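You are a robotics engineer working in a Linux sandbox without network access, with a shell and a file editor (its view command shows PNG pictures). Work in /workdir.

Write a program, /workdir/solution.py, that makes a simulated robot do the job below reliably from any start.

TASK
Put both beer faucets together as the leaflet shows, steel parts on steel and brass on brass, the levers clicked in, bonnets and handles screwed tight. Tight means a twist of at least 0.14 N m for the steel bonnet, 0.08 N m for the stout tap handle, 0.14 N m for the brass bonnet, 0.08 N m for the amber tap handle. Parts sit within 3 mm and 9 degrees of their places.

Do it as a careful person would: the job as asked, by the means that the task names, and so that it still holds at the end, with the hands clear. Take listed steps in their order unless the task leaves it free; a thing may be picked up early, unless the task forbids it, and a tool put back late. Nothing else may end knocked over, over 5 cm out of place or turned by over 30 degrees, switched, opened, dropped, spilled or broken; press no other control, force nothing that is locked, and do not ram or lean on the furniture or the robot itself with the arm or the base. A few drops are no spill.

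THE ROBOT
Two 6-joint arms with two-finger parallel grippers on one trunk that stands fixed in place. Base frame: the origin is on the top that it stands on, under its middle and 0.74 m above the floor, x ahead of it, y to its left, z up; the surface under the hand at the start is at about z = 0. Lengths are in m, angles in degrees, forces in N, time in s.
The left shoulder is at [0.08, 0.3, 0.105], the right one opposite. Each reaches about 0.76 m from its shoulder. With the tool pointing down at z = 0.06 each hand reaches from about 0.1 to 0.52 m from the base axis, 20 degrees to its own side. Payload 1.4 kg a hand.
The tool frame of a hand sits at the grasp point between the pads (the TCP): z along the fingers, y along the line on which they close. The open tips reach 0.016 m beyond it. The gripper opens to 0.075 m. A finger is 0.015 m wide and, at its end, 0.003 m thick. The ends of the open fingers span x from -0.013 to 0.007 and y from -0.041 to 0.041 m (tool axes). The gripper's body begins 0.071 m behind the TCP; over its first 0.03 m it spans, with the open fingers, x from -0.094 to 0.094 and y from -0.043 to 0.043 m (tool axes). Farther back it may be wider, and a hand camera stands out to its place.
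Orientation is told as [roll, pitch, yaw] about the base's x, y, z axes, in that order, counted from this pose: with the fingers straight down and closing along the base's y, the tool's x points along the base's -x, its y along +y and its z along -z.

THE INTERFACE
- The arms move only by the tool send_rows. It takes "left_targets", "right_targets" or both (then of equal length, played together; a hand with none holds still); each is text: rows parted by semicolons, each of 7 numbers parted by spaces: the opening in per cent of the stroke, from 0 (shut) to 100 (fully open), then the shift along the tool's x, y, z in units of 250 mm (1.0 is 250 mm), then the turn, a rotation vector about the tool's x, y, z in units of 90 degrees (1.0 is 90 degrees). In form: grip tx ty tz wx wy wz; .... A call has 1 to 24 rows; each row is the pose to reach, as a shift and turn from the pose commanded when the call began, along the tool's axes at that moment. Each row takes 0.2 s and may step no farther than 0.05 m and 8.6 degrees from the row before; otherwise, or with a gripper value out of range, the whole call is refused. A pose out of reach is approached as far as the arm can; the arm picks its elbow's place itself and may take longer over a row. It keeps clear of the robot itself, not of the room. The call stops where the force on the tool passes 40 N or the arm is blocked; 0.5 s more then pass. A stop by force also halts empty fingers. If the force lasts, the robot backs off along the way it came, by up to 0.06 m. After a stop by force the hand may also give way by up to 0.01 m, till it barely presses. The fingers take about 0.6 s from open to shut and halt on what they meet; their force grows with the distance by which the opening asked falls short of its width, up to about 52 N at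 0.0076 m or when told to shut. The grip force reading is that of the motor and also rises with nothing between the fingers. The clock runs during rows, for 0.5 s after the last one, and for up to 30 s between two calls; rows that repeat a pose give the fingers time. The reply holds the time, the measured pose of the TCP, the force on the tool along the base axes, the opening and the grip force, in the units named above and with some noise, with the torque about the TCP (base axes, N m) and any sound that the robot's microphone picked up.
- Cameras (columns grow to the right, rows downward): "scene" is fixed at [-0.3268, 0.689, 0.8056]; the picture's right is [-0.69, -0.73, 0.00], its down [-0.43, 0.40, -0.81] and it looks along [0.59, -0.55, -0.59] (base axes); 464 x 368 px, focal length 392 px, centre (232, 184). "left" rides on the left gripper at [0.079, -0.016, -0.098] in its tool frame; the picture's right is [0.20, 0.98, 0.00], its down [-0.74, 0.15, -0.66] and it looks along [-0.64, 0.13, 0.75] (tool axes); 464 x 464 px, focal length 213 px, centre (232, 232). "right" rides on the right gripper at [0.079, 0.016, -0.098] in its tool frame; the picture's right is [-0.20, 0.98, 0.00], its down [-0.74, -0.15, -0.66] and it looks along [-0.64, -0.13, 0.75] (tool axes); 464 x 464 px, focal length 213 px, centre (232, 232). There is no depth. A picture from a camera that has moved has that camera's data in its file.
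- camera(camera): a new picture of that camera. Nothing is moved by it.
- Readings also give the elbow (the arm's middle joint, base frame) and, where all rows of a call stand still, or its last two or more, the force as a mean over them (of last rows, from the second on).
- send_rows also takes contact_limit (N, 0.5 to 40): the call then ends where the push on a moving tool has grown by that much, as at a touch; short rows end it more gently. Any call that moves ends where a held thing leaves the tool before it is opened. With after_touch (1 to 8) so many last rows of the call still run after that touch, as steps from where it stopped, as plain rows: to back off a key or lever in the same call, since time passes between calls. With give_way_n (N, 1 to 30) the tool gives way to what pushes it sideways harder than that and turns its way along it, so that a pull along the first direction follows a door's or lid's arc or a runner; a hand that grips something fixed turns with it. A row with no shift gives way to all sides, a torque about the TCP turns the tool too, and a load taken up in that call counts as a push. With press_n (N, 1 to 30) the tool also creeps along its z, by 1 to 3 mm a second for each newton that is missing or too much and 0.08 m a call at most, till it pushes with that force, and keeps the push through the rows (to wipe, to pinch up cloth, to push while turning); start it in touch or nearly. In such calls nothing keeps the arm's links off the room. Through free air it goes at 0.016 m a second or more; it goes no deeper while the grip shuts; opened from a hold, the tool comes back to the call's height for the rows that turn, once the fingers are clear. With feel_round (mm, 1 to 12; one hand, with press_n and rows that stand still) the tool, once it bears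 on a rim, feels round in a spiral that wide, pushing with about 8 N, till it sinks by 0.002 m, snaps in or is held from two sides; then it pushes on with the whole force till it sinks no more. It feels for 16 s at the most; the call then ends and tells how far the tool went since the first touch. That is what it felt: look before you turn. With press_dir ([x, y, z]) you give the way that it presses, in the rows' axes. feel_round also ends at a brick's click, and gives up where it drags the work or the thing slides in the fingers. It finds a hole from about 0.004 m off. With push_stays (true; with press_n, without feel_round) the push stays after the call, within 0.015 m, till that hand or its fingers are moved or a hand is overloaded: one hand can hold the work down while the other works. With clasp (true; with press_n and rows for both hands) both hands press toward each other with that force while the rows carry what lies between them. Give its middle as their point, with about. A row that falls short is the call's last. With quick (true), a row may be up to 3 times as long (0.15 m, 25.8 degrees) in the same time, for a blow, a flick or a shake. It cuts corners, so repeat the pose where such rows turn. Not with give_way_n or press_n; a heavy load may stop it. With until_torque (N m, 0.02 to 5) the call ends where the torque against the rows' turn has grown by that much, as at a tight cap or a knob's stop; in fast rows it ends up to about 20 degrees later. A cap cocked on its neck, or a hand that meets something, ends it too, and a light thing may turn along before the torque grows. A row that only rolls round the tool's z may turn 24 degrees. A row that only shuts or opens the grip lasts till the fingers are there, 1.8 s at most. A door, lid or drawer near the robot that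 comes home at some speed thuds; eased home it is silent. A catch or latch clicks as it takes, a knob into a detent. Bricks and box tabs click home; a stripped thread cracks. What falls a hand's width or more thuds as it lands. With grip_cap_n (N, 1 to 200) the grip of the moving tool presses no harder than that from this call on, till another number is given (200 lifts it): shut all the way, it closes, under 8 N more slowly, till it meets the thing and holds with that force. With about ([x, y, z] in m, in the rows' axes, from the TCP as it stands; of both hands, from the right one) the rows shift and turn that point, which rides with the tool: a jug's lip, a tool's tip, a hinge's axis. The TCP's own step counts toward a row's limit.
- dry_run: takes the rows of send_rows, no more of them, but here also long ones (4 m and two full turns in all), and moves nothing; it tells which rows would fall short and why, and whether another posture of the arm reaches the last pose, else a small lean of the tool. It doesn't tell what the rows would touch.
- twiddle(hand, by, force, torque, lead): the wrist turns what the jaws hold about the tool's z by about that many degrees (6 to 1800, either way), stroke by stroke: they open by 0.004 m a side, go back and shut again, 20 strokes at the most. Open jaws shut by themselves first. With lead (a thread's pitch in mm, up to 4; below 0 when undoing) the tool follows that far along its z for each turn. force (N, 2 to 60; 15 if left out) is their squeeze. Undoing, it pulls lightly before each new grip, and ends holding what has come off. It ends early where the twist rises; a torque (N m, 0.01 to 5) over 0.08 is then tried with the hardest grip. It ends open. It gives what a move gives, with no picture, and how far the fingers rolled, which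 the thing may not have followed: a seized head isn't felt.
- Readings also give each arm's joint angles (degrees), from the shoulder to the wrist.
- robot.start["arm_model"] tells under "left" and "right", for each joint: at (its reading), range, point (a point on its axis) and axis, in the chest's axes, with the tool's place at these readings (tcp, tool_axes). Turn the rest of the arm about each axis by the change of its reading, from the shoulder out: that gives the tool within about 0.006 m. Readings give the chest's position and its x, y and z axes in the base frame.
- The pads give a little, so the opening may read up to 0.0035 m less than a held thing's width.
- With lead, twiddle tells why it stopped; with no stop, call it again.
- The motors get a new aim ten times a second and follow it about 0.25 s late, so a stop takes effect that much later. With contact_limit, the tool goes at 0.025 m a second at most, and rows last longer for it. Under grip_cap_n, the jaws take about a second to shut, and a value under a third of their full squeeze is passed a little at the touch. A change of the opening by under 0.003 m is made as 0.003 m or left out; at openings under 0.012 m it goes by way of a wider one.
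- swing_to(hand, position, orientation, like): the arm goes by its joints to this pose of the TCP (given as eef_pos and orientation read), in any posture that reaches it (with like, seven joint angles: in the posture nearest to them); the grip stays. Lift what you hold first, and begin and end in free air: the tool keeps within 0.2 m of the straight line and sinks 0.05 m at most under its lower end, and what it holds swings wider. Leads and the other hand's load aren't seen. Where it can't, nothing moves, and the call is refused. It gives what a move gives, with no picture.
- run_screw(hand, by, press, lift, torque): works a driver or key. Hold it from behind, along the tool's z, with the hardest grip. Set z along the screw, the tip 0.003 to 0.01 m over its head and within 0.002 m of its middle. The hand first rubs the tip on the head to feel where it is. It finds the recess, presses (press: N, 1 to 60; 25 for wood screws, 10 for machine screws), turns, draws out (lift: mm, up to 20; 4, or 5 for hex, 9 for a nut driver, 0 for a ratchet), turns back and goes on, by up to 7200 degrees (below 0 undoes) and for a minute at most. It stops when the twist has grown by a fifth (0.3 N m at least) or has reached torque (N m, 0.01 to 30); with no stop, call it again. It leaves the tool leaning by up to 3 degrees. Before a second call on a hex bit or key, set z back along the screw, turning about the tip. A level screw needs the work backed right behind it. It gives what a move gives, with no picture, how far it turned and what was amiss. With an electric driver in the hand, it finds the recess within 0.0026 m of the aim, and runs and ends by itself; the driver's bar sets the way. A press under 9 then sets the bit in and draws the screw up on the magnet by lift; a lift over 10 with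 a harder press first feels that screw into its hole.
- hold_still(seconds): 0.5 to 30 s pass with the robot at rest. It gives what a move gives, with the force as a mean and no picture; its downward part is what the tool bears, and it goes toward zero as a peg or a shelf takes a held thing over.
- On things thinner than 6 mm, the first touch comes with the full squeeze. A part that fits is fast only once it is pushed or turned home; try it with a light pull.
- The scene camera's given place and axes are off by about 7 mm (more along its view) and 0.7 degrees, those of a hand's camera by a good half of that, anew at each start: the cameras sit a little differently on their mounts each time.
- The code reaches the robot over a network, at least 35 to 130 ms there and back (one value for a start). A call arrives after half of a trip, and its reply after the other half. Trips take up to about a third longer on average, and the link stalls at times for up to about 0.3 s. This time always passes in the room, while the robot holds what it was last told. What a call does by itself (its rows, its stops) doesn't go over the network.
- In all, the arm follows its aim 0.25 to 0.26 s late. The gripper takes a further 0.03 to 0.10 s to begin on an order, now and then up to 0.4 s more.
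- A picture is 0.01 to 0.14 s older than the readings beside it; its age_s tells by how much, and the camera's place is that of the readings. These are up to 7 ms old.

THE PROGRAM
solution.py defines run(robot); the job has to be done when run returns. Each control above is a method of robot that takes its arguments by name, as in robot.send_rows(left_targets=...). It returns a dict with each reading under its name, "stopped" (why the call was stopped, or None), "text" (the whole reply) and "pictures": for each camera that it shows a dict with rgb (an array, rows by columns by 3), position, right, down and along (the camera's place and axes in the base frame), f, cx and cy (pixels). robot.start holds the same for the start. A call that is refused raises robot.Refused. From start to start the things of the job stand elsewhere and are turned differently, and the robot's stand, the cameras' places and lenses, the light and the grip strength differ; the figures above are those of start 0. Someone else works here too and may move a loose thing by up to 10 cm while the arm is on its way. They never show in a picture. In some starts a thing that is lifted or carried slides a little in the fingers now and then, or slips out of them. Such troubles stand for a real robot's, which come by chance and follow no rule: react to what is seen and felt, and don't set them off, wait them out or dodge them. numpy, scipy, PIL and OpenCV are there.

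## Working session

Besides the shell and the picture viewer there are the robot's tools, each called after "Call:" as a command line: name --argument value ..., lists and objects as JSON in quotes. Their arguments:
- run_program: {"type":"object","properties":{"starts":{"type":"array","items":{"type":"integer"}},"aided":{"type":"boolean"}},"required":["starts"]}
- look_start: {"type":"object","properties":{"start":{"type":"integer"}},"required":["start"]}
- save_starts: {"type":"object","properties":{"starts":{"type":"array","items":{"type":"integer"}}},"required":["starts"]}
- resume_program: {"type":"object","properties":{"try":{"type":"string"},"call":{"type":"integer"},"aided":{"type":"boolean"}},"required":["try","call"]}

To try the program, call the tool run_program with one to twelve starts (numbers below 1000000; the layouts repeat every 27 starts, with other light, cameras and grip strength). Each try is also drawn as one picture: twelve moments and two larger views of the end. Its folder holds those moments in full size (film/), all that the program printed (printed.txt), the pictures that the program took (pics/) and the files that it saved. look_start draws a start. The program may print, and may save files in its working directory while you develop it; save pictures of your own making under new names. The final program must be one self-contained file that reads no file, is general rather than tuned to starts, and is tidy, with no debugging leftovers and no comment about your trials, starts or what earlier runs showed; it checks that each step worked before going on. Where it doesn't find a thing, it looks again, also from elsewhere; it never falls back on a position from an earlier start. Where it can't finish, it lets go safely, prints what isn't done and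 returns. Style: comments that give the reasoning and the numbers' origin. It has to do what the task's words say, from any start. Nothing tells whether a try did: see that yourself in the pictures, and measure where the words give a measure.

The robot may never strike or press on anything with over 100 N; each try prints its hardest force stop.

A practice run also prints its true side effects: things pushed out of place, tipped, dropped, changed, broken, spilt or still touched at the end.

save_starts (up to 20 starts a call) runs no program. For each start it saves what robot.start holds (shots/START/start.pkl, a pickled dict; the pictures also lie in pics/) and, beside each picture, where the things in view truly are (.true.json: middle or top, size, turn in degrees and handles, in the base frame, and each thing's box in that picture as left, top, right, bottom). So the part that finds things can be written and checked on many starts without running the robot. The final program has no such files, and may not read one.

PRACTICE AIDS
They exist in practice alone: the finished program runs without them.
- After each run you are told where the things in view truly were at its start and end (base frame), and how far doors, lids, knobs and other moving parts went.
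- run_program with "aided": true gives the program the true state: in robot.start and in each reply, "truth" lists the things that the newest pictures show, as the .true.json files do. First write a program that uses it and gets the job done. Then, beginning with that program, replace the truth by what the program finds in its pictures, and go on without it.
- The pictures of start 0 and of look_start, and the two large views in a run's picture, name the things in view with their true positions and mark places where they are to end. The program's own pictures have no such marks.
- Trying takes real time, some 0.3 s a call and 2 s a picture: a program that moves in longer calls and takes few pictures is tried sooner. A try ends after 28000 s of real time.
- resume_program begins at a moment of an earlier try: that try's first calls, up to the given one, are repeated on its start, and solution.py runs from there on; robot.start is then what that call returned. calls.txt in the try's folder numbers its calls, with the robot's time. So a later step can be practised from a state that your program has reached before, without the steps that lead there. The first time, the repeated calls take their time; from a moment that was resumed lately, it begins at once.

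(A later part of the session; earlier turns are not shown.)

```bash
cd /workdir; cat src/d_arm.py
```

```text
# ======================================================================================
# One arm: its calibrated model, its moves and its camera
# ======================================================================================

STROKE = 0.075
ROW_SHIFT, ROW_TURN = 0.04, 8 * DEG  # a little under the interface's limits for one row

# What self-calibration estimates for each arm, and how large each error may be: the
# camera's mount (shift, turn), the joints' zeros, the foot (shift, tilt), the links' give.
MOUNT, ZEROS, FOOT_SHIFT, FOOT_TILT, GIVE = (slice(0, 6), slice(6, 12), slice(12, 15),
                                             slice(15, 17), slice(17, 23))
ERROR_SPREAD = np.r_[[4 * MM] * 3, [0.4 * DEG] * 3, [2 * DEG] * 6, [2.5 * MM] * 3,
                     [1 * DEG] * 2, [0.1] * 6]
# Half the play in each gear: a link trails its motor by this much. What then remains
# unexplained in a single pose is JOINT_NOISE.
PLAY = np.array([0.125, 0.03, 0.02, 0.02, 0.045, 0.025]) * DEG
JOINT_NOISE = np.array([0.07, 0.025, 0.03, 0.035, 0.035, 0.025]) * DEG
# Friction holds a motor this far short of its aim.
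FRICTION = np.array([0.25, 0.42, 0.42, 0.36, 0.38, 0.25]) * DEG
# A swing that dies away leaves each joint in the middle of its friction band.
DITHER = np.outer([1, -1, 0.9, -0.8, 0.7, -0.6, 0.4, 0], [0.7, 1, -1, 1, -1, 0.7]) * 0.55 * DEG
STIFFNESS = np.array([80.0, 80.0, 80.0, 10.0, 10.0, 10.0])  # N m per radian behind the aim
TORQUE_NOISE = np.array([0.25, 0.35, 0.35, 0.03, 0.03, 0.02])  # N m, from sticking and slipping
NO_LOAD = np.zeros((0, 4))


class Trouble(Exception):
    """A step went wrong; the caller may try again another way."""


class OutOfReach(Trouble):
    """The arm can't take a pose, or the robot won't let it."""


def true_pose(side, motors, errors, trail=0.0):
    """Where the tool truly is at these motor angles."""
    q = motors + errors[ZEROS] + sag(side, motors) * (1 + errors[GIVE]) + trail
    tcp, axes = forward(side, q)
    tilt, foot = from_rotvec(np.r_[errors[FOOT_TILT], 0]), arm_foot(side) * [1, 1, 0]
    return (tcp - foot) @ tilt.T + foot + errors[FOOT_SHIFT], tilt @ axes


def true_camera(side, motors, errors, trail=0.0):
    tcp, axes = true_pose(side, motors, errors, trail)
    place, turned = camera_mount(side, errors[MOUNT])
    return tcp + axes @ place, axes @ turned


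class Arm:
    def __init__(self, robot, side):
        self.robot, self.side = robot, side
        self.name = "left" if side > 0 else "right"
        self.errors = np.zeros(len(ERROR_SPREAD))
        self.trail = np.zeros(6)
        self.motors = None
        self.read(robot.start)
        self.aim = self.motors.copy()
        self.adrift = False  # whether the robot's own aim may differ from that one
        self.opening = STROKE
        self.refused = np.zeros((0, 6))  # postures in which the robot would meet itself
        self.load = NO_LOAD  # balls that cover a held thing, in the tool frame
        self.heard = []

    def read(self, reply):
        told = Rotation.from_euler("xyz", reply[self.name + "_orientation"], degrees=True)
        motors = inverse(self.side, np.array(reply[self.name + "_eef_pos"], float),
                         told.as_matrix() @ FINGERS_DOWN)
        if not np.isfinite(motors).all():
            motors = np.delete(reply[self.name + "_joint angles"], 2) * DEG
        if self.motors is not None:
            self.trail = np.clip(self.trail - (motors - self.motors), -PLAY, PLAY)
        self.motors, self.reply = motors, reply
        self.width = reply[self.name + "_grip_width"]
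        self.force = np.array(reply[self.name + "_wrist_force"], float)

    def pose(self):
        return true_pose(self.side, self.motors, self.errors, self.trail)

    def motors_for(self, tcp, axes):
        """Motor angles that truly bring the tool to these poses; NaN where out of reach."""
        tilt = from_rotvec(np.r_[self.errors[FOOT_TILT], 0])
        foot = arm_foot(self.side) * [1, 1, 0]
        q = inverse(self.side, (tcp - foot - self.errors[FOOT_SHIFT]) @ tilt + foot, tilt.T @ axes)
        q = q - self.errors[ZEROS]
        return q - sag(self.side, q - sag(self.side, q)) * (1 + self.errors[GIVE])

    def rows(self, aims, opening):
        origin, origin_axes = forward(self.side, self.aim)
        tcps, axes = forward(self.side, aims)
        turns = to_rotvec(origin_axes.T @ axes)
        for k in range(1, len(turns)):
            if np.linalg.norm(turns[k] - turns[k - 1]) > np.pi:  # go on past half a turn
                turns[k] -= 2 * np.pi * unit(turns[k])
        rows = np.c_[np.full(len(aims), 100 * np.clip(opening / STROKE, 0, 1)),
                     (tcps - origin) @ origin_axes / 0.25, turns / (np.pi / 2)]
        return {self.name + "_targets": "; ".join(" ".join(f"{value:.6f}" for value in row)
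                                                  for row in rows)}

    def balks_at(self, path, opening=None):
        """The first posture on this path that the robot would refuse to take, or None."""
        knots = np.r_[[self.aim], path]
        lengths = np.r_[0, np.cumsum(abs(np.diff(knots, axis=0)).max(1) + 1e-6)]
        count = int(np.clip(lengths[-1] / (6 * DEG), 1, 24 - len(path)))
        stops = np.union1d(np.linspace(0, lengths[-1], count + 1), lengths)[1:]
        aims = np.stack([np.interp(stops, lengths, joint) for joint in knots.T], 1)
        try:
            rows = self.rows(aims, self.opening if opening is None else opening)
            row = re.search(r"fall short: row (\d+)", self.robot.dry_run(**rows)["text"])
        except self.robot.Refused:
            return None  # too long to be tried at once; the move itself will tell
        return aims[int(row.group(1)) - 1] if row else None

    def play(self, aims, opening=None, **options):
        """Sends motor aims as rows, one each. Gives the reason for a stop, or None."""
        aims = np.atleast_2d(aims)
        if opening is not None:
            self.opening = opening
        for first in range(0, len(aims), 24):
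            batch = aims[first:first + 24]
            try:
                reply = self.robot.send_rows(**self.rows(batch, self.opening), **options)
            except self.robot.Refused as refusal:
                raise Trouble(f"a move was refused ({refusal})") from refusal
            for aim in batch:
                # Follow each motor through its friction to know on which side the play lies.
                motors = np.clip(self.motors, aim - FRICTION, aim + FRICTION)
                self.trail = np.clip(self.trail - (motors - self.motors), -PLAY, PLAY)
                self.motors = motors
            self.read(reply)
            self.heard.append(str(reply.get("heard", "")))
            fell_short = next((key for key in reply if "out of reach" in key), None)
            if reply["stopped"] or fell_short:
                self.aim, self.adrift = self.motors.copy(), bool(fell_short)
                return reply["stopped"] or fell_short
            self.aim = batch[-1].copy()
        return None

    def follow(self, path, opening=None, pace=1.0, rest=1, **options):
        """Moves through these motor angles, in rows no longer than `pace` times the limit."""
        aims, last = [], self.aim
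        for goal in np.atleast_2d(path):
            tcps, axes = forward(self.side, np.linspace(last, goal, 21))
            turns = np.linalg.norm(to_rotvec(axes[:-1].transpose(0, 2, 1) @ axes[1:]), axis=1)
            shifts = np.linalg.norm(np.diff(tcps, axis=0), axis=1)
            count = int(np.ceil(20 * max(shifts.max() / ROW_SHIFT, turns.max() / ROW_TURN) / pace))
            aims += list(np.linspace(last, goal, max(count, 1) + 1)[1:])
            last = goal
        return self.play(aims + [last] * rest, opening, **options)

    def pushing(self, motors, force):
        """Aims that make the fingertips push with this force (a vector) at these motor angles."""
        tcps, axes = forward(self.side, motors[..., None, :] + 1e-6 * np.eye(7, 6, -1))
        work = ((tcps + 0.015 * axes[..., 2]) * force[..., None, :]).sum(-1)
        return motors + (work[..., 1:] - work[..., :1]) / 1e-6 / STIFFNESS

    def trace(self, tcps, axes, force=0 * UP):
        """Moves through close poses, each motor's aim leading by as much as friction holds it."""
        path = self.motors_for(tcps, axes)
        lead = FRICTION * np.clip(np.diff(np.r_[[self.motors], path], axis=0) / (0.04 * DEG), -1, 1)
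        aims = self.pushing(path, force) + lead
        if joint_room(aims).min() < 0:
            raise OutOfReach(f"a pose is out of the {self.name} hand's reach")
        stop = self.play(aims)
        if stop:
            raise (OutOfReach if "out of reach" in stop else Trouble)(
                f"the {self.name} hand was stopped: {stop}")

    def glide(self, tcp, axes, step=4 * MM):
        """Moves along a straight line, by `step` (and 0.6 degrees for each mm of it) a row."""
        start, start_axes = true_pose(self.side, self.motors, self.errors)
        spin = to_rotvec(axes @ start_axes.T)
        count = int(max(np.linalg.norm(tcp - start), np.linalg.norm(spin) / DEG / 0.6 * MM) / step) + 1
        share = np.arange(1, count + 1)[:, None] / count
        self.trace(start + share * (tcp - start), from_rotvec(share * spin) @ start_axes)

    def shift(self, way):
        tcp, axes = self.pose()
        self.glide(tcp + way, axes)

    def settle(self, tcp, axes, point, tolerance):
        """Shakes the joints loose till a point of the tool frame is where this pose puts it."""
        goal, bias = self.motors_for(tcp, axes), np.zeros(6)
        for attempt in range(6):
            now, now_axes = self.pose()
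            if np.linalg.norm((now - tcp + (now_axes - axes) @ point) * [1, 1, 0.5]) < tolerance:
                break
            if attempt:
                bias -= 0.5 * (self.motors - goal)
            self.play(goal + bias + DITHER * (-1)**attempt)

    def find_aim(self):
        """Lets the free arm come to rest on the robot's aim, which a move that fell short left unknown."""
        rests, self.adrift = [], False
        for swing in (DITHER, -DITHER):
            self.play(self.aim + swing)
            rests.append(self.motors)
        self.aim = np.mean(rests, 0)

    def twist(self, pivot, facing):
        """The hand's clockwise twist (N m) about the upright through a pivot, friction included.

        The joints' torques are split into forces through the pivot, a moment that tips the hand
        toward its facing, and the twist. Nothing tips it much sideways.
        """
        tcps, axes = true_pose(self.side, self.motors + 1e-6 * np.eye(7, 6, -1), self.errors)
        shifts = tcps[1:] + axes[1:] @ ((pivot - tcps[0]) @ axes[0]) - pivot
        spins = to_rotvec(axes[1:] @ axes[0].T) @ turn(2, facing)
        slopes = np.c_[shifts, spins] / 1e-6 / TORQUE_NOISE[:, None]
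        torques = STIFFNESS * (self.aim - self.motors) / TORQUE_NOISE
        spread = np.array([20, 20, 20, 0.03, 1, 1])
        return -np.linalg.solve(slopes.T @ slopes + np.diag(spread**-2), slopes.T @ torques)[5]

    def lean_on(self, force):
        """Builds up a push on what the hand holds or touches."""
        self.play(np.linspace(self.aim, self.pushing(self.motors, force), 7)[1:])

    def relax(self):
        """Takes the push off whatever the hand touches, so that it won't jump when let go."""
        self.follow([self.motors], pace=0.5)

    def open(self, opening):
        self.play([self.aim] * 2, opening)

    def shut(self, force):
        self.play([self.aim] * 2, 0.0, grip_cap_n=force)

    def look(self):
        """A new picture of the hand camera, posed by the calibrated model."""
        return self.posed(self.robot.camera(camera=self.name)["pictures"][self.name])

    def posed(self, picture):
        view = View(picture)
        view.side, view.motors, view.trail = self.side, self.motors.copy(), self.trail.copy()
        view.opening = self.width
        return self.repose(view)

    def repose(self, view):
        view.place, view.axes = true_camera(self.side, view.motors, self.errors, view.trail)
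        view.blocked = gripper_mask(view, camera_mount(self.side, self.errors[MOUNT]), view.opening)
        return view


# ======================================================================================
# The room: what stands where, and paths that keep clear of it
# ======================================================================================

LITTER = 30 * MM  # nothing loose is higher than a lying handle (28 mm)


class Room:
    def __init__(self, arms):
        self.arms = arms
        self.solids = {"robot": robot_solids()}
        self.random = np.random.default_rng(0)

    def distance(self, points, ignore=(), beyond=0.05):
        """Distance of points from the nearest solid; exact only up to `beyond`."""
        flat = points.reshape(-1, 3)
        nearest = np.full(len(flat), beyond + 0.1)
        for name, solids in self.solids.items():
            for solid in solids if name not in ignore else ():
                extent = (abs(solid.axes) @ solid.half[[0, -2, -1]]) + solid.pad + beyond
                near = np.flatnonzero(abs(flat[:, 0] - solid.middle[0]) < extent[0])
                near = near[(abs(flat[near, 1:] - solid.middle[1:]) < extent[1:]).all(1)]
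                nearest[near] = np.minimum(nearest[near], solid.distance(flat[near]))
        return nearest.reshape(points.shape[:-1])

    def balls(self, arm, motors, opening=None, load=None):
        hand = hand_balls(arm.side, max(arm.opening, arm.width) if opening is None else opening)
        hand = np.concatenate([hand, arm.load if load is None else load])
        tcp, axes = true_pose(arm.side, motors, arm.errors)
        links, radii = link_balls(arm.side, motors)
        places = tcp[..., None, :] + hand[:, :3] @ axes.swapaxes(-1, -2)
        return np.concatenate([links, places], -2), np.r_[radii, hand[:, 3]]

    def clearance(self, arm, motors, opening=None, load=None, ignore=(), working=False):
        """The least gap between the arm, with what it holds, and all else, for each posture.

        On its way the arm keeps above whatever may lie about. While `working` its fingertips
        may reach the table, and the other arm is taken to be out of the way.
        """
        motors = np.atleast_2d(motors)
        gaps = np.full(len(motors), -1.0)
        usable = joint_room(motors) > 0.7 * DEG
        if not usable.any():
            return gaps
        places, radii = self.balls(arm, motors[usable], opening, load)
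        # The upper arm stands on its foot, so it counts only as an obstacle for the hand.
        upper, lower, hand = slice(0, 4), slice(4, None), slice(8, None)
        floor = np.where(radii < 5 * MM, -5 * MM, 0) if working else np.full(len(radii), LITTER)
        gap = np.minimum(self.distance(places[:, lower], ignore, 0.09),
                         places[:, lower, 2] - floor[lower])
        own = np.linalg.norm(places[:, hand, None] - places[:, None, upper], axis=-1)
        gap = np.minimum((gap - radii[lower]).min(1),
                         (own - radii[hand, None] - radii[upper]).min((1, 2)))
        gap = np.minimum(gap, (guard_gap(arm.side, motors[usable]) + 8 * MM) / (4 if working else 1))
        for posture in arm.refused:
            gap = np.minimum(gap, 0.25 * (np.linalg.norm(motors[usable] - posture, axis=1) - 5 * DEG))
        other = self.arms[-arm.side]
        theirs, their_radii = self.balls(other, other.motors)
        if working:
            theirs, their_radii = theirs[:1], their_radii[:1]
        squares = ((places**2).sum(-1)[..., None] + (theirs**2).sum(-1) - 2 * places @ theirs.T)
        apart = (np.sqrt(np.maximum(squares, 0)) - their_radii).min(-1) - radii
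        # The robot keeps its arms apart by itself, and would cut a move short to do so.
        gaps[usable] = np.minimum(gap, apart.min(1) - 0.015)
        return gaps

    def route(self, arm, goal, margin=0.015):
        """Way points in motor angles from the arm's place to the goal (RRT-Connect)."""
        ends = np.clip([arm.aim, goal], JOINT_MIN + 1 * DEG, JOINT_MAX - 1 * DEG)
        # An end that lies close to something may be left no closer than it is.
        end_gaps = np.minimum(self.clearance(arm, ends), margin) - 1.5 * MM

        def free(a, b):
            steps = np.linspace(a, b, int(abs(b - a).max() / (1.5 * DEG)) + 2)
            away = abs(steps[:, None] - ends).max(-1)
            needed = np.minimum(end_gaps + 0.05 * np.maximum(away - 2 * DEG, 0), margin).min(1)
            return all((self.clearance(arm, steps[k::4]) >= needed[k::4]).all()
                       for k in (2, 0, 1, 3) if k < len(steps))

        if free(*ends):
            return [goal]
        trees = [([end], [None]) for end in ends]
        low = np.maximum(np.minimum(ends.min(0), [-20 * DEG] * 6) - 25 * DEG, JOINT_MIN)
        high = np.minimum(ends.max(0) + 25 * DEG, JOINT_MAX)
        low[2:5] = np.maximum(ends.min(0)[2:5] - 45 * DEG, JOINT_MIN[2:5])
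        for attempt in range(1500):
            target = self.random.uniform(low, high)
            reached = []
            for nodes, parents in trees if attempt % 2 else trees[::-1]:
                nearest = int(np.linalg.norm(np.array(nodes) - target, axis=1).argmin())
                if not reached:
                    way = target - nodes[nearest]
                    stride = self.random.uniform(5, 30) * DEG
                    target = nodes[nearest] + way * min(1, stride / abs(way).max())
                if not free(nodes[nearest], target):
                    break
                nodes.append(target)
                parents.append(nearest)
                reached.append(target)
            if len(reached) == 2:
                break
        else:
            raise Trouble("no free way for the arm")
        halves = []
        for nodes, parents in trees:
            at, half = len(nodes) - 1, []
            while at is not None:
                half.append(nodes[at])
                at = parents[at]
            halves.append(half)
        path, short = halves[0][::-1] + halves[1][1:], []
        while len(path) > 1:
            skip = next(k for k in range(len(path) - 1, 0, -1) if k == 1 or free(path[0], path[k]))
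            path = path[skip:]
            short.append(path[0])
        return short

    def travel(self, arm, goal, opening=None, pace=1.0):
        """Moves to the goal. The robot keeps more room to itself than the balls do, so ask it."""
        if opening is not None:
            arm.opening = opening
        arm.refused = arm.refused[:0]
        try:
            for _ in range(8):
                path = self.route(arm, goal)
                refused = arm.balks_at(path)
                if refused is None:
                    break
                if abs(refused - goal).max() < 4 * DEG:
                    raise Trouble("the arm would meet the robot there")
                arm.refused = np.r_[arm.refused, [refused]]
            else:
                raise Trouble("no way past the robot itself")
        finally:
            arm.refused = arm.refused[:0]
        stop = arm.follow(path, pace=pace)
        if stop:
            raise Trouble(f"the {arm.name} arm was stopped on its way: {stop}")
        if arm.adrift:
            arm.find_aim()

    def viewpoints(self, arm, target, distances, slants, count=4000, margin=0.02, spot=(232, 125)):
        """Free postures from which the hand camera has the target near a pixel clear of the jaws.

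        `slants` bound the ray's angle from straight down. Gives motor angles and camera places.
        """
        facing = self.random.uniform(-np.pi, np.pi, count)
        slant = self.random.uniform(*slants, count)
        rays = heading(facing) * np.sin(slant)[:, None] - UP * np.cos(slant)[:, None]
        eyes = target - rays * self.random.uniform(*distances, (count, 1))
        place, turned = camera_mount(arm.side, arm.errors[MOUNT])
        in_tool = axes_about(turned @ [(spot[0] - 232) / 213, (spot[1] - 232) / 213, 1])
        spin = self.random.uniform(-np.pi, np.pi, count)
        axes = turn(2, facing) @ turn(1, np.pi - slant) @ turn(2, spin) @ in_tool.T
        motors = arm.motors_for(eyes - axes @ place, axes)
        keep = np.flatnonzero((joint_room(motors) > 4 * DEG) & (abs(motors[:, 4] - np.pi / 2) < 1.15))
        keep = keep[:300]
        keep = keep[self.clearance(arm, motors[keep]) > margin]
        return motors[keep], eyes[keep]

    def in_sight(self, arm, motors, eyes, target, ignore=()):
        """Whether neither a solid nor the arm itself stands between each eye and the target."""
        rays = eyes[:, None] + np.linspace(0.1, 0.93, 16)[:, None] * (target - eyes)[:, None]
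        places, radii = link_balls(arm.side, motors)
        own = np.linalg.norm(rays[:, :, None] - places[:, None, :8], axis=-1) - radii[:8]
        return (self.distance(rays, ignore).min(1) > 2 * MM) & (own.min((1, 2)) > 0)

    def visit(self, arm, postures, merit):
        """Goes to the best of these postures that can be reached; tells whether there was one."""
        for k in np.argsort(-merit)[:4]:
            try:
                self.travel(arm, postures[k])
                return True
            except Trouble:
                continue
        return False

    def park(self, arm):
        """Takes the hand to its own side, above the boards and short of the cards."""
        goal = arm.motors_for(np.array([0.28, 0.36 * arm.side, 0.2]),
                              tool_axes(10 * DEG * arm.side, 30 * DEG))
        if abs(arm.motors - goal).max() > 3 * DEG:
            self.travel(arm, goal)
```

```bash
cd /workdir; cat src/h_plan.py src/i_hands.py
```

```text
# ======================================================================================
# Holds, and which of them lead from where a part lies to its place on a faucet
# ======================================================================================

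TIP_CORNERS = np.array([(5.6, 0, 15.6), (-7, 0, 15.6)]) * MM  # as the table feels them
FACINGS = np.arange(-180, 180, 7.5) * DEG
LIFT = 45 * MM  # from a part on the table up to where the arm may travel
RAISE = 15 * MM  # so much of that way is straight up in any case


class Hold:
    """How a part sits in the jaws: its foot in the tool frame, and the lean that stands it up."""

    def __init__(self, foot, lean, bank=0.0):
        self.foot, self.lean, self.bank = foot, lean, bank
        self.axis = tool_axes(0, lean, bank)[2]

    @staticmethod
    def on(arm, foot, axis, centred=True):
        """The hold of a hand on a part in this pose. Closing jaws centre it and turn it square."""
        tcp, axes = arm.pose()
        foot, axis = np.array([foot - tcp, axis]) @ axes * [1, not centred, 1]
        return Hold(foot, np.arctan2(-axis[0], -axis[2]), np.arcsin(axis[1]))

    @staticmethod
    def from_end(lean, gap, bank=0.0):
        """The fingers reach down a part till `gap` above its foot."""
        hold = Hold(np.array([-0.7 + 4 * np.sin(lean), 0, 15.6]) * MM, lean, bank)
        return hold.slid(hold.gap() - gap)

    @staticmethod
    def from_side(lean, height, depth):
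        """The fingers cross a part at this height and reach `depth` past its axis."""
        hold = Hold(TIP_CORNERS.mean(0), lean)
        across = np.sign(lean) * np.array([-np.cos(lean), 0, np.sin(lean)])
        beyond = ((TIP_CORNERS - hold.foot) @ across).max()
        return Hold(hold.foot + (beyond - depth) * across - height * hold.axis, lean)

    def slid(self, way):
        return Hold(self.foot + way * self.axis, self.lean, self.bank)

    def gap(self):
        return ((TIP_CORNERS - self.foot) @ self.axis).min()

    def tool(self, foot, facing, frame=np.eye(3)):
        """The tool's pose with the part's foot there and its axis along the frame's z."""
        axes = frame @ tool_axes(facing, self.lean, self.bank)
        tcp = foot - axes @ self.foot
        return tcp, np.broadcast_to(axes, tcp.shape + (3,))

    def part_pose(self, arm):
        tcp, axes = arm.pose()
        return tcp + axes @ self.foot, axes @ self.axis

    def balls(self, shape):
        if shape.length < 0.03:
            return np.array([[*(self.foot + shape.length / 2 * self.axis),
                              np.hypot(shape.radius, shape.length / 2) - 1 * MM]])
        heights = np.linspace(3 * MM, shape.length - 4 * MM, 9)
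        return np.c_[self.foot + heights[:, None] * self.axis, shape.radius_at(heights)]


class Fitting:
    """How a kind of part goes on. Heights are of its foot, in mm above the neck's rim.

    top: what it has to clear; mouth: where it catches if it is off centre; end: how far it
    goes in by itself; home: where it belongs. `force` is the grip that carries it.
    """

    def __init__(self, top, mouth, end, home, force):
        self.top, self.mouth, self.end, self.home = np.array([top, mouth, end, home]) * MM
        self.force = force


STEM = 35.4  # the top of a lever that is clicked in
FITTINGS = {SEAT: Fitting(0, 0, -3.1, -25.4, 25), LEVER: Fitting(0, 0, -15.3, -25.4, 40),
            CUP: Fitting(STEM, STEM, -3.1, -7.5, 25), BONNET: Fitting(STEM, STEM - 13, -4, -8, 25),
            COLLAR: Fitting(STEM, STEM, 9.3, 9.3, 25), HANDLE: Fitting(STEM, STEM, 27.7, 23.3, 50)}
RING_GAP = 3.1 * MM  # a ring stands out this far under the fingertips


class Faucet:
    def __init__(self, metal, beer, rim):
        self.metal, self.beer, self.rim = metal, beer, rim

    def at(self, height):
        return self.rim + np.multiply.outer(height, UP)


class Pick:
    """A way to take a part: by this arm with this hold, from this side of it."""

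    def __init__(self, arm, hold, spin, width, opening, way_out, merit):
        self.arm, self.hold, self.spin, self.merit = arm, hold, spin, merit
        self.width, self.opening, self.way_out = width, opening, way_out

    def tool(self, part):
        return self.hold.tool(part.foot, self.spin, part_frame(part.axis))


def part_frame(axis):
    """Axes with z along a part; where it lies, x points down."""
    if axis[2] > 0.7:
        return from_rotvec(np.cross(UP, axis))
    down = unit(axis * axis[2] - UP)
    return np.stack([down, np.cross(axis, down), axis], 1)


def holds_for(part):
    """Holds that the table allows, each with its spins, the part's width there and a merit.

    The camera on one side and the gripper's body on the other let the tool lean from -28 to
    38 degrees over the table.
    """
    shape = part.shape
    if part.axis[2] > 0.7:
        # At the necks the wrist's range asks for some 22 degrees.
        holds = [(Hold.from_end(lean * DEG, RING_GAP), FACINGS, 2 * shape.radius, -abs(lean - 22) / 80)
                 for lean in (22, 29, 36, 12, 0, -12, -22)]
        # Beside an arm's foot the hand has to slant sideways too, which only serves to move a ring
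        # away. The lower finger then just clears the mat, and the upper one has to reach the ring.
        for lean, bank in itertools.product((-26, -14, 0, 18, 34), np.array([14, -14, 24, -24]) * DEG):
            slant = abs(np.sin(bank))
            gap = 0.7 * MM + (shape.radius + 5 * MM) * slant
            if gap + shape.radius * slant < shape.length - 2.5 * MM:
                holds.append((Hold.from_end(lean * DEG, gap, bank), FACINGS,
                              2 * shape.radius + 5 * MM * slant, -0.3 - slant))
        return holds
    # A lever by its stem, a handle near its middle: lower down, the fingers would meet the faucet.
    height, depth = {LEVER: (38 * MM, 3.8 * MM), HANDLE: (55 * MM, 8.7 * MM)}.get(
        shape, (shape.length / 2, 4 * MM))
    heights = height + np.array([0, 8, -8, 16, -16])[:1 + 2 * part.is_rod + 2 * (shape is HANDLE)] * MM
    spins = np.array([0, -8, 8, -16, 16, -24, 24]) * DEG
    return [(Hold.from_side(lean * DEG, at, depth), spins + np.pi * (lean < 0),
             2 * shape.radius_at(at), -abs(abs(lean) - 64) / 200 - abs(at - height) / (80 * MM))
            for lean in (64, 72, 81, 90, 102, 115, -64, -77, -90, -102, -115) for at in heights]


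class Planner:
    def __init__(self, scene):
        self.scene, self.room = scene, scene.room
        self.spurned = {side: np.zeros((0, 6)) for side in scene.arms}  # postures that failed

    def spurn(self, arm, tcp, axes):
        self.spurned[arm.side] = np.r_[self.spurned[arm.side], [arm.motors_for(tcp, axes)]]

    def is_spurned(self, arm, motors):
        return (abs(motors[..., None, :] - self.spurned[arm.side]).max(-1) < 4 * DEG).any(-1)

    def comfort(self, arm, tcps, axes, opening, ignore=()):
        """How well (up to 1; under 0: not at all) the arm can take each row of tool poses."""
        motors = arm.motors_for(tcps, axes)
        merit = np.minimum((joint_room(motors) - 2.5 * DEG) / (12 * DEG), 1).min(-1)
        merit[self.is_spurned(arm, motors).any(-1)] = -1
        usable = merit > 0
        gaps = self.room.clearance(arm, motors[usable].reshape(-1, 6), opening, NO_LOAD, ignore, True)
        gaps = gaps.reshape(-1, motors.shape[-2]).min(-1)
        # Near the ends of the wrist's sway, small moves of the tool take large ones of the joints.
        sway = abs(motors[usable, :, 4] - np.pi / 2).max(-1)
        merit[usable] = np.minimum(merit[usable], gaps / (6 * MM)) * (1 - (sway / 1.6)**2)
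        return merit

    def at_faucet(self, arm, hold, faucet, heights, opening, ignore=()):
        """The comfort of each of FACINGS, with the held part's foot at these heights."""
        tcps, axes = hold.tool(faucet.at(np.array(heights)), FACINGS[:, None])
        return self.comfort(arm, tcps, axes, opening, ignore)

    def ways_on(self, arm, hold, part, faucet, width):
        fitting = FITTINGS[part.shape]
        heights = fitting.top + 15 * MM, fitting.end + 4 * MM
        return self.at_faucet(arm, hold, faucet, heights, width + 8 * MM, [part.name])

    def picks(self, part, arms, faucet=None, ignore=(), known=None):
        """Ways to take a part, best first; with a faucet, only those that bring it there."""
        picks, known = [], {} if known is None else known
        for (hold, spins, width, merit), arm in itertools.product(holds_for(part), arms):
            key = arm.side, hold.lean, *hold.foot
            if faucet and (hold.lean <= 0 or hold.bank):
                continue
            if faucet and key not in known:
                known[key] = self.ways_on(arm, hold, part, faucet, width).max()
            onward = known[key] if faucet else 1
            if onward <= 0:
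                continue
            outward = (part.middle() - arm_foot(arm.side)) * [1, 1, 0]
            # Close to its own foot the hand has no room straight up; far out it sees poorly.
            way_out = LIFT * (UP + unit(outward) * (np.linalg.norm(outward) < 0.15))
            merit -= max(np.linalg.norm(outward) - 0.35, 0) * 2
            tcps, axes = hold.tool(part.foot, spins[:, None], part_frame(part.axis))
            for slack, way, cost in ((13 * MM, way_out, 0), (7 * MM, way_out, 0.25),
                                     (10 * MM, 1.5 * RAISE * UP, 0.35)):
                path = tcps + np.array([0 * UP, RAISE * UP, way])
                comfort = self.comfort(arm, path, np.broadcast_to(axes, path.shape + (3,)),
                                       width + slack, [part.name, *ignore])
                worth = (np.sqrt(np.maximum(comfort, 0) * onward) + merit - cost
                         - (part.axis[2] < 0.7) * abs(np.sin(spins)))
                picks += [Pick(arm, hold, spins[k], width, width + slack, way, worth[k])
                          for k in np.flatnonzero(comfort > 0)]
        return sorted(picks, key=lambda pick: -pick.merit)

    def resting_places(self, arm, part, hold, opening, faucet):
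        """Poses on the bare mat, best first, that a held part can be brought to.

        With a faucet, only those from which it can then be taken straight there.
        """
        spots, known = TABLE_SPOTS[::7], {}
        free = self.room.distance(spots, [part.name], 0.1) - part.is_rod * part.shape.length / 2
        away = level_distance(spots, arm_foot(arm.side))
        merit = (np.minimum(free, 0.06) - 0.3 * abs(away - 0.24)
                 - 0.05 * level_distance(spots, arm.pose()[0]))
        usable = (free > 0.025) & (spots[:, 0] > 0.08) & (abs(spots[:, 1]) < 0.42)
        for spot in spots[usable][np.argsort(-merit[usable])][:40]:
            outward = azimuth(spot - arm_foot(arm.side))
            for yaw in outward + np.array([0, 30, -30, 60, -60, 90, -90, 120, -120]) * DEG:
                ghost = part.lying(*resting_pose(part, spot, yaw))
                spin = np.pi * (hold.lean < 0) if part.is_rod else yaw
                tcp, axes = hold.tool(ghost.foot, spin, part_frame(ghost.axis))
                if (self.comfort(arm, tcp + np.array([[[0], [LIFT]]]) * UP, np.array([[axes] * 2]),
                                 opening, [part.name])[0] > 0.25
                        and (not faucet or any(onward.merit > 0.4 for onward in self.picks(
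                            ghost, self.scene.arms.values(), faucet, known=known)[:1]))):
                    yield ghost.foot, ghost.axis, spin


def resting_pose(part, spot, yaw):
    """Foot and axis of a part that rests on the mat, a rod with its top toward `yaw`."""
    if not part.is_rod:
        return spot * [1, 1, 0], UP
    # A lever rests on its ball and its top end, a handle on its ferrule and its belly.
    slope, height = (-4.2 * DEG, 8.8 * MM) if part.shape is LEVER else (3 * DEG, 9 * MM)
    axis = heading(yaw) * np.cos(slope) + UP * np.sin(slope)
    return spot * [1, 1, 0] + height * UP - part.shape.length / 2 * heading(yaw), axis


# ======================================================================================
# Taking parts and putting them down
# ======================================================================================

class Lost(Trouble):
    """A part isn't where it was thought to be, or something unknown lies beside it."""

    def __init__(self, part, how, place):
        super().__init__(f"the {part.name} {how}")
        self.part, self.place = part, place


def grips(arm, width):
    """Whether the shut jaws are as wide as the part; the pads give by up to 3.5 mm."""
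    return -3.7 * MM < arm.width - width < 2.5 * MM


class Hands:
    def __init__(self, scene):
        self.scene, self.room, self.arms = scene, scene.room, scene.arms
        self.planner = Planner(scene)
        self.arm = self.part = self.hold = self.width = None  # of the part in hand

    def approach(self, arm, tcp, axes, way_back, opening=None, near=()):
        """Goes to a pose short of this one, and tells whether the robot would go on to it.

        It also has to be willing to go to the shifts of that pose that are listed in `near`.
        """
        self.room.park(self.arms[-arm.side])
        ways = np.array([way_back, 0 * UP, *near])
        short, *goals = arm.motors_for(tcp + ways, np.array([axes] * len(ways)))
        try:
            refused = arm.balks_at([short, *goals], opening)
            if refused is None or abs(refused - goals[0]).max() > abs(short - goals).max():
                self.room.travel(arm, short, opening)
                if arm.balks_at(goals) is None:
                    return True
        except Trouble as trouble:
            log(trouble)
        log("spurned", goals[0] / DEG)
        self.planner.spurn(arm, tcp, axes)
        return False

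    def inspect(self, arm, part):
        """Takes a close look at a part, which has to bear it out. Gives the views."""
        self.room.park(self.arms[-arm.side])
        views = self.scene.close_views(arm, part)
        if views and not self.scene.refit(part, views, either_way=True):
            part.doubts.append(part.middle())
            raise Lost(part, "isn't where it was seen", part.middle())
        return views

    def take(self, part, arm, faucet):
        """Picks a part up; with a faucet, in a way that suits it. Tells whether there was one."""
        scene = self.scene
        views = self.inspect(arm, part)
        untried = (pick for pick in self.planner.picks(part, [arm], faucet)
                   if not self.planner.is_spurned(arm, arm.motors_for(*pick.tool(part))))
        for pick in itertools.islice(untried, 40):
            # The touch on the table aims 8 mm deeper than the pick.
            if self.approach(arm, *pick.tool(part), pick.way_out, pick.opening, [-8 * MM * UP, RAISE * UP]):
                break
        else:
            return False
        views.append(scene.look(arm))
        if not scene.refit(part, views):
            raise Lost(part, "was moved", part.middle())
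        try:
            self.reach_down(part, pick, views)
            arm.shut(FITTINGS[part.shape].force)
            if not grips(arm, pick.width):
                raise Lost(part, f"wasn't in the jaws ({arm.width / MM:.1f} mm)", part.middle())
        except Trouble:
            self.planner.spurn(arm, *pick.tool(part))
            self.back_off(arm, pick.opening, RAISE * UP)
            self.back_off(arm, pick.opening, pick.way_out - RAISE * UP)
            raise
        self.arm, self.part, self.width = arm, part, arm.width
        self.note(Hold.on(arm, part.foot, part.axis, centred=not pick.hold.bank))
        scene.put(part, None)
        arm.shift(RAISE * UP)
        arm.shift(pick.way_out - RAISE * UP)
        if not pick.hold.bank:
            self.check_hold()
        return True

    def reach_down(self, part, pick, views):
        """Brings the open jaws round a part. The table, where it is felt, corrects its height."""
        arm, scene = pick.arm, self.scene
        tcp, axes = pick.tool(part)
        arm.glide(tcp + RAISE * UP, axes, 6 * MM)
        arm.settle(tcp + RAISE * UP, axes, TIP_CORNERS.mean(0), 1.5 * MM)
        tips = np.concatenate([on_finger(TIP_CORNERS, finger, pick.opening) for finger in (-1, 1)])
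        under = tcp + tips @ axes.T
        ground = scene.support(part.middle())
        level = (self.room.distance(under * [1, 1, 0] + (ground + 5 * MM) * UP, [part.name]).min() > 4 * MM
                 and all(abs(scene.support(point) - ground) < 1 * MM for point in under))
        if level and part.lowest() < ground + 3.5 * MM:
            arm.glide(tcp - (under[:, 2].min() - part.lowest() + 4.5 * MM) * UP, axes, 2.5 * MM)
            now, now_axes = arm.pose()
            felt = (now + tips @ now_axes.T)[:, 2].min()
            log(f"felt {felt / MM:.1f} seen {part.lowest() / MM:.1f}")
            if felt > part.lowest() + 4.5 * MM:
                raise Lost(part, "has something in the way beside it", part.middle())
            scene.put(part, part.foot + (felt - part.lowest()) * UP, part.axis)
            if not part.is_rod:
                scene.refit(part, views, (3, 2, 1.5), felt)
            tcp, axes = pick.tool(part)
        arm.glide(tcp, axes, 2.5 * MM)
        arm.settle(tcp, axes, TIP_CORNERS.mean(0), 0.7 * MM)

    def back_off(self, arm, opening, way):
        """Sets the jaws' opening and draws them away, as far as the arm reaches."""
        arm.relax()
        arm.open(opening)
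        tcp, axes = arm.pose()
        ends = tcp + np.linspace(1, 0.1, 10)[:, None] * way
        reachable = joint_room(arm.motors_for(ends, np.array([axes] * 10))) > 2 * DEG
        if reachable.any():
            with contextlib.suppress(OutOfReach):
                arm.glide(ends[reachable.argmax()], axes, 6 * MM)

    def note(self, hold):
        self.hold, self.arm.load = hold, hold.balls(self.part.shape)

    def forget(self):
        self.arm.load = NO_LOAD
        self.arm = self.part = self.hold = None

    def check_grip(self):
        if self.arm.width < self.width - 3 * MM:
            lost = Lost(self.part, "slipped out", self.hold.part_pose(self.arm)[0])
            self.forget()
            raise lost

    def check_hold(self):
        """Looks how far the part has slid in the jaws. One camera can't tell how it leans."""
        arm, part = self.arm, self.part
        self.check_grip()
        view = self.scene.look(arm)
        view.blocked[:] = 0
        foot, axis, contrasts = part.fit([view], *self.hold.part_pose(arm), [1 * MM, 0.3 * MM, 1 * MM],
                                         0, (6, 4, 3, 2, 1.5), arm.pose()[1])
        hold = Hold.on(arm, foot, axis)
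        log("hold", (hold.foot - self.hold.foot) / MM, contrasts)
        hook("hold", self, view, hold)
        if contrasts[0] > FOUND:
            self.note(hold)

    def post_watch(self):
        """Brings the other hand's camera beside the rod in hand; tells whether it got there."""
        room, watcher = self.room, self.arms[-self.arm.side]
        foot, axis = self.hold.part_pose(self.arm)
        target, across = foot + 0.4 * self.part.shape.length * axis, self.arm.pose()[1][:, 1]
        for farthest in (0.22, 0.32):
            postures, eyes = room.viewpoints(watcher, target, (farthest - 0.1, farthest),
                                             (45 * DEG, 90 * DEG), 20000, 0.03)
            aside = abs(unit(eyes - target) @ across)
            usable = (room.in_sight(watcher, postures, eyes, foot) & (aside > 0.45)
                      & ((eyes - target) @ self.arm.pose()[1][:, 2] > -0.05))
            merit = aside - 3 * np.linalg.norm(eyes - target, axis=1)
            log("watch", len(postures), usable.sum(), merit[usable].max(initial=-9))
            if room.visit(watcher, postures[usable], merit[usable]):
                return True
        return False

    def watch(self):
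        """Finds with both hands' cameras how the rod sits in the jaws; tells whether it shows."""
        arm = self.arm
        self.check_grip()
        tcp, axes = arm.pose()
        own, other = arm.look(), self.arms[-arm.side].look()
        other.blocked |= other.silhouette([
            tcp + on_finger(piece, finger, arm.width) @ axes.T
            for piece in FINGER_PIECES + [GRIPPER_BODY] for finger in (-1, 1)])
        foot, axis, contrasts = self.part.seek([own, other], *self.hold.part_pose(arm), axes)
        hold = Hold.on(arm, foot, axis, centred=False)
        log("watched", (hold.foot - self.hold.foot) / MM, f"{(hold.lean - self.hold.lean) / DEG:.1f} bank {hold.bank / DEG:.1f}", contrasts)
        hook("watch", self, [own, other], hold)
        if contrasts[1] > 0.45:
            self.note(hold)
        return contrasts[1] > 0.45

    def set_aside(self, faucet=None):
        """Puts the part in hand on the bare mat; with a faucet, where it can be taken there."""
        arm, part, hold, opening = self.arm, self.part, self.hold, self.width + 13 * MM
        for foot, axis, spin in self.planner.resting_places(arm, part, hold, opening, faucet):
            tcp, axes = hold.tool(foot, spin, part_frame(axis))
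            arrived = self.approach(arm, tcp, axes, LIFT * UP)
            self.check_grip()
            if arrived:
                break
        else:
            raise Trouble(f"there is no room to put the {part.name} down")
        arm.glide(tcp + 6 * MM * UP, axes, 6 * MM)
        arm.glide(tcp - 2 * MM * UP, axes, 2 * MM)
        self.scene.put(part, hold.part_pose(arm)[0] * [1, 1, 0] + foot[2] * UP, axis)
        self.forget()
        self.back_off(arm, opening, LIFT * UP)

    def get_free(self):
        """After a mishap: puts down what is carried, and draws back from whatever is near."""
        if self.part:
            self.check_grip()
            foot = self.hold.part_pose(self.arm)[0]
            # Straight up frees it from a neck or a lever.
            self.back_off(self.arm, 0.0, (LIFT if foot[2] < 0.1 else STEM * MM + 25 * MM) * UP)
            self.set_aside()
        for arm in self.arms.values():
            if self.room.clearance(arm, arm.motors)[0] < 8 * MM:
                self.back_off(arm, max(arm.opening, arm.width + 10 * MM), -40 * MM * arm.pose()[1][:, 2])

    def move_aside(self, part):
        """Takes a part out of another's way; tells whether a hand could get at it."""
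        for pick in self.planner.picks(part, self.arms.values())[:1]:
            if self.take(part, pick.arm, None):
                self.set_aside()
                return True
        return False

    def make_room(self, part):
        """Sees to it that a part can be taken: by a closer look, or by moving a neighbour."""
        arms, planner = self.arms.values(), self.planner
        self.inspect(min(arms, key=lambda arm: level_distance(arm_foot(arm.side), part.foot)), part)
        if planner.picks(part, arms):
            return
        near = [other for other in self.scene.loose_parts()
                if other is not part and level_distance(other.middle(), part.middle()) < 0.13]
        near.sort(key=lambda other: (not planner.picks(part, arms, ignore=[other.name]),
                                     min(solid.distance(part.middle()) for solid in other.solids())))
        if not (planner.picks(part, arms, ignore=[other.name for other in near])
                and any(self.move_aside(other) for other in near)):
            part.doubts.append(part.middle())
            raise Lost(part, "is where no hand can get at it", part.middle())

    def fetch(self, part, faucet):
        """Ends with the part in hand, held so that it can be brought to the faucet."""
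        for _ in range(6):
            onward = faucet
            picks = self.planner.picks(part, self.arms.values(), faucet)
            if not picks or picks[0].merit < 0.15:
                aside = self.planner.picks(part, self.arms.values())
                if aside and (not picks or aside[0].merit > picks[0].merit + 0.25):
                    picks, onward = aside, None
            log(part.name, *[f"{pick.arm.name} lean {pick.hold.lean / DEG:.0f} merit {pick.merit:.2f}" for pick in picks[:1]], "" if onward else "aside")
            if not picks:
                self.make_room(part)
            elif self.take(part, picks[0].arm, onward):
                if onward:
                    return
                self.set_aside(faucet)
        raise Trouble(f"the {part.name} can't be taken in a way that suits its faucet")
```

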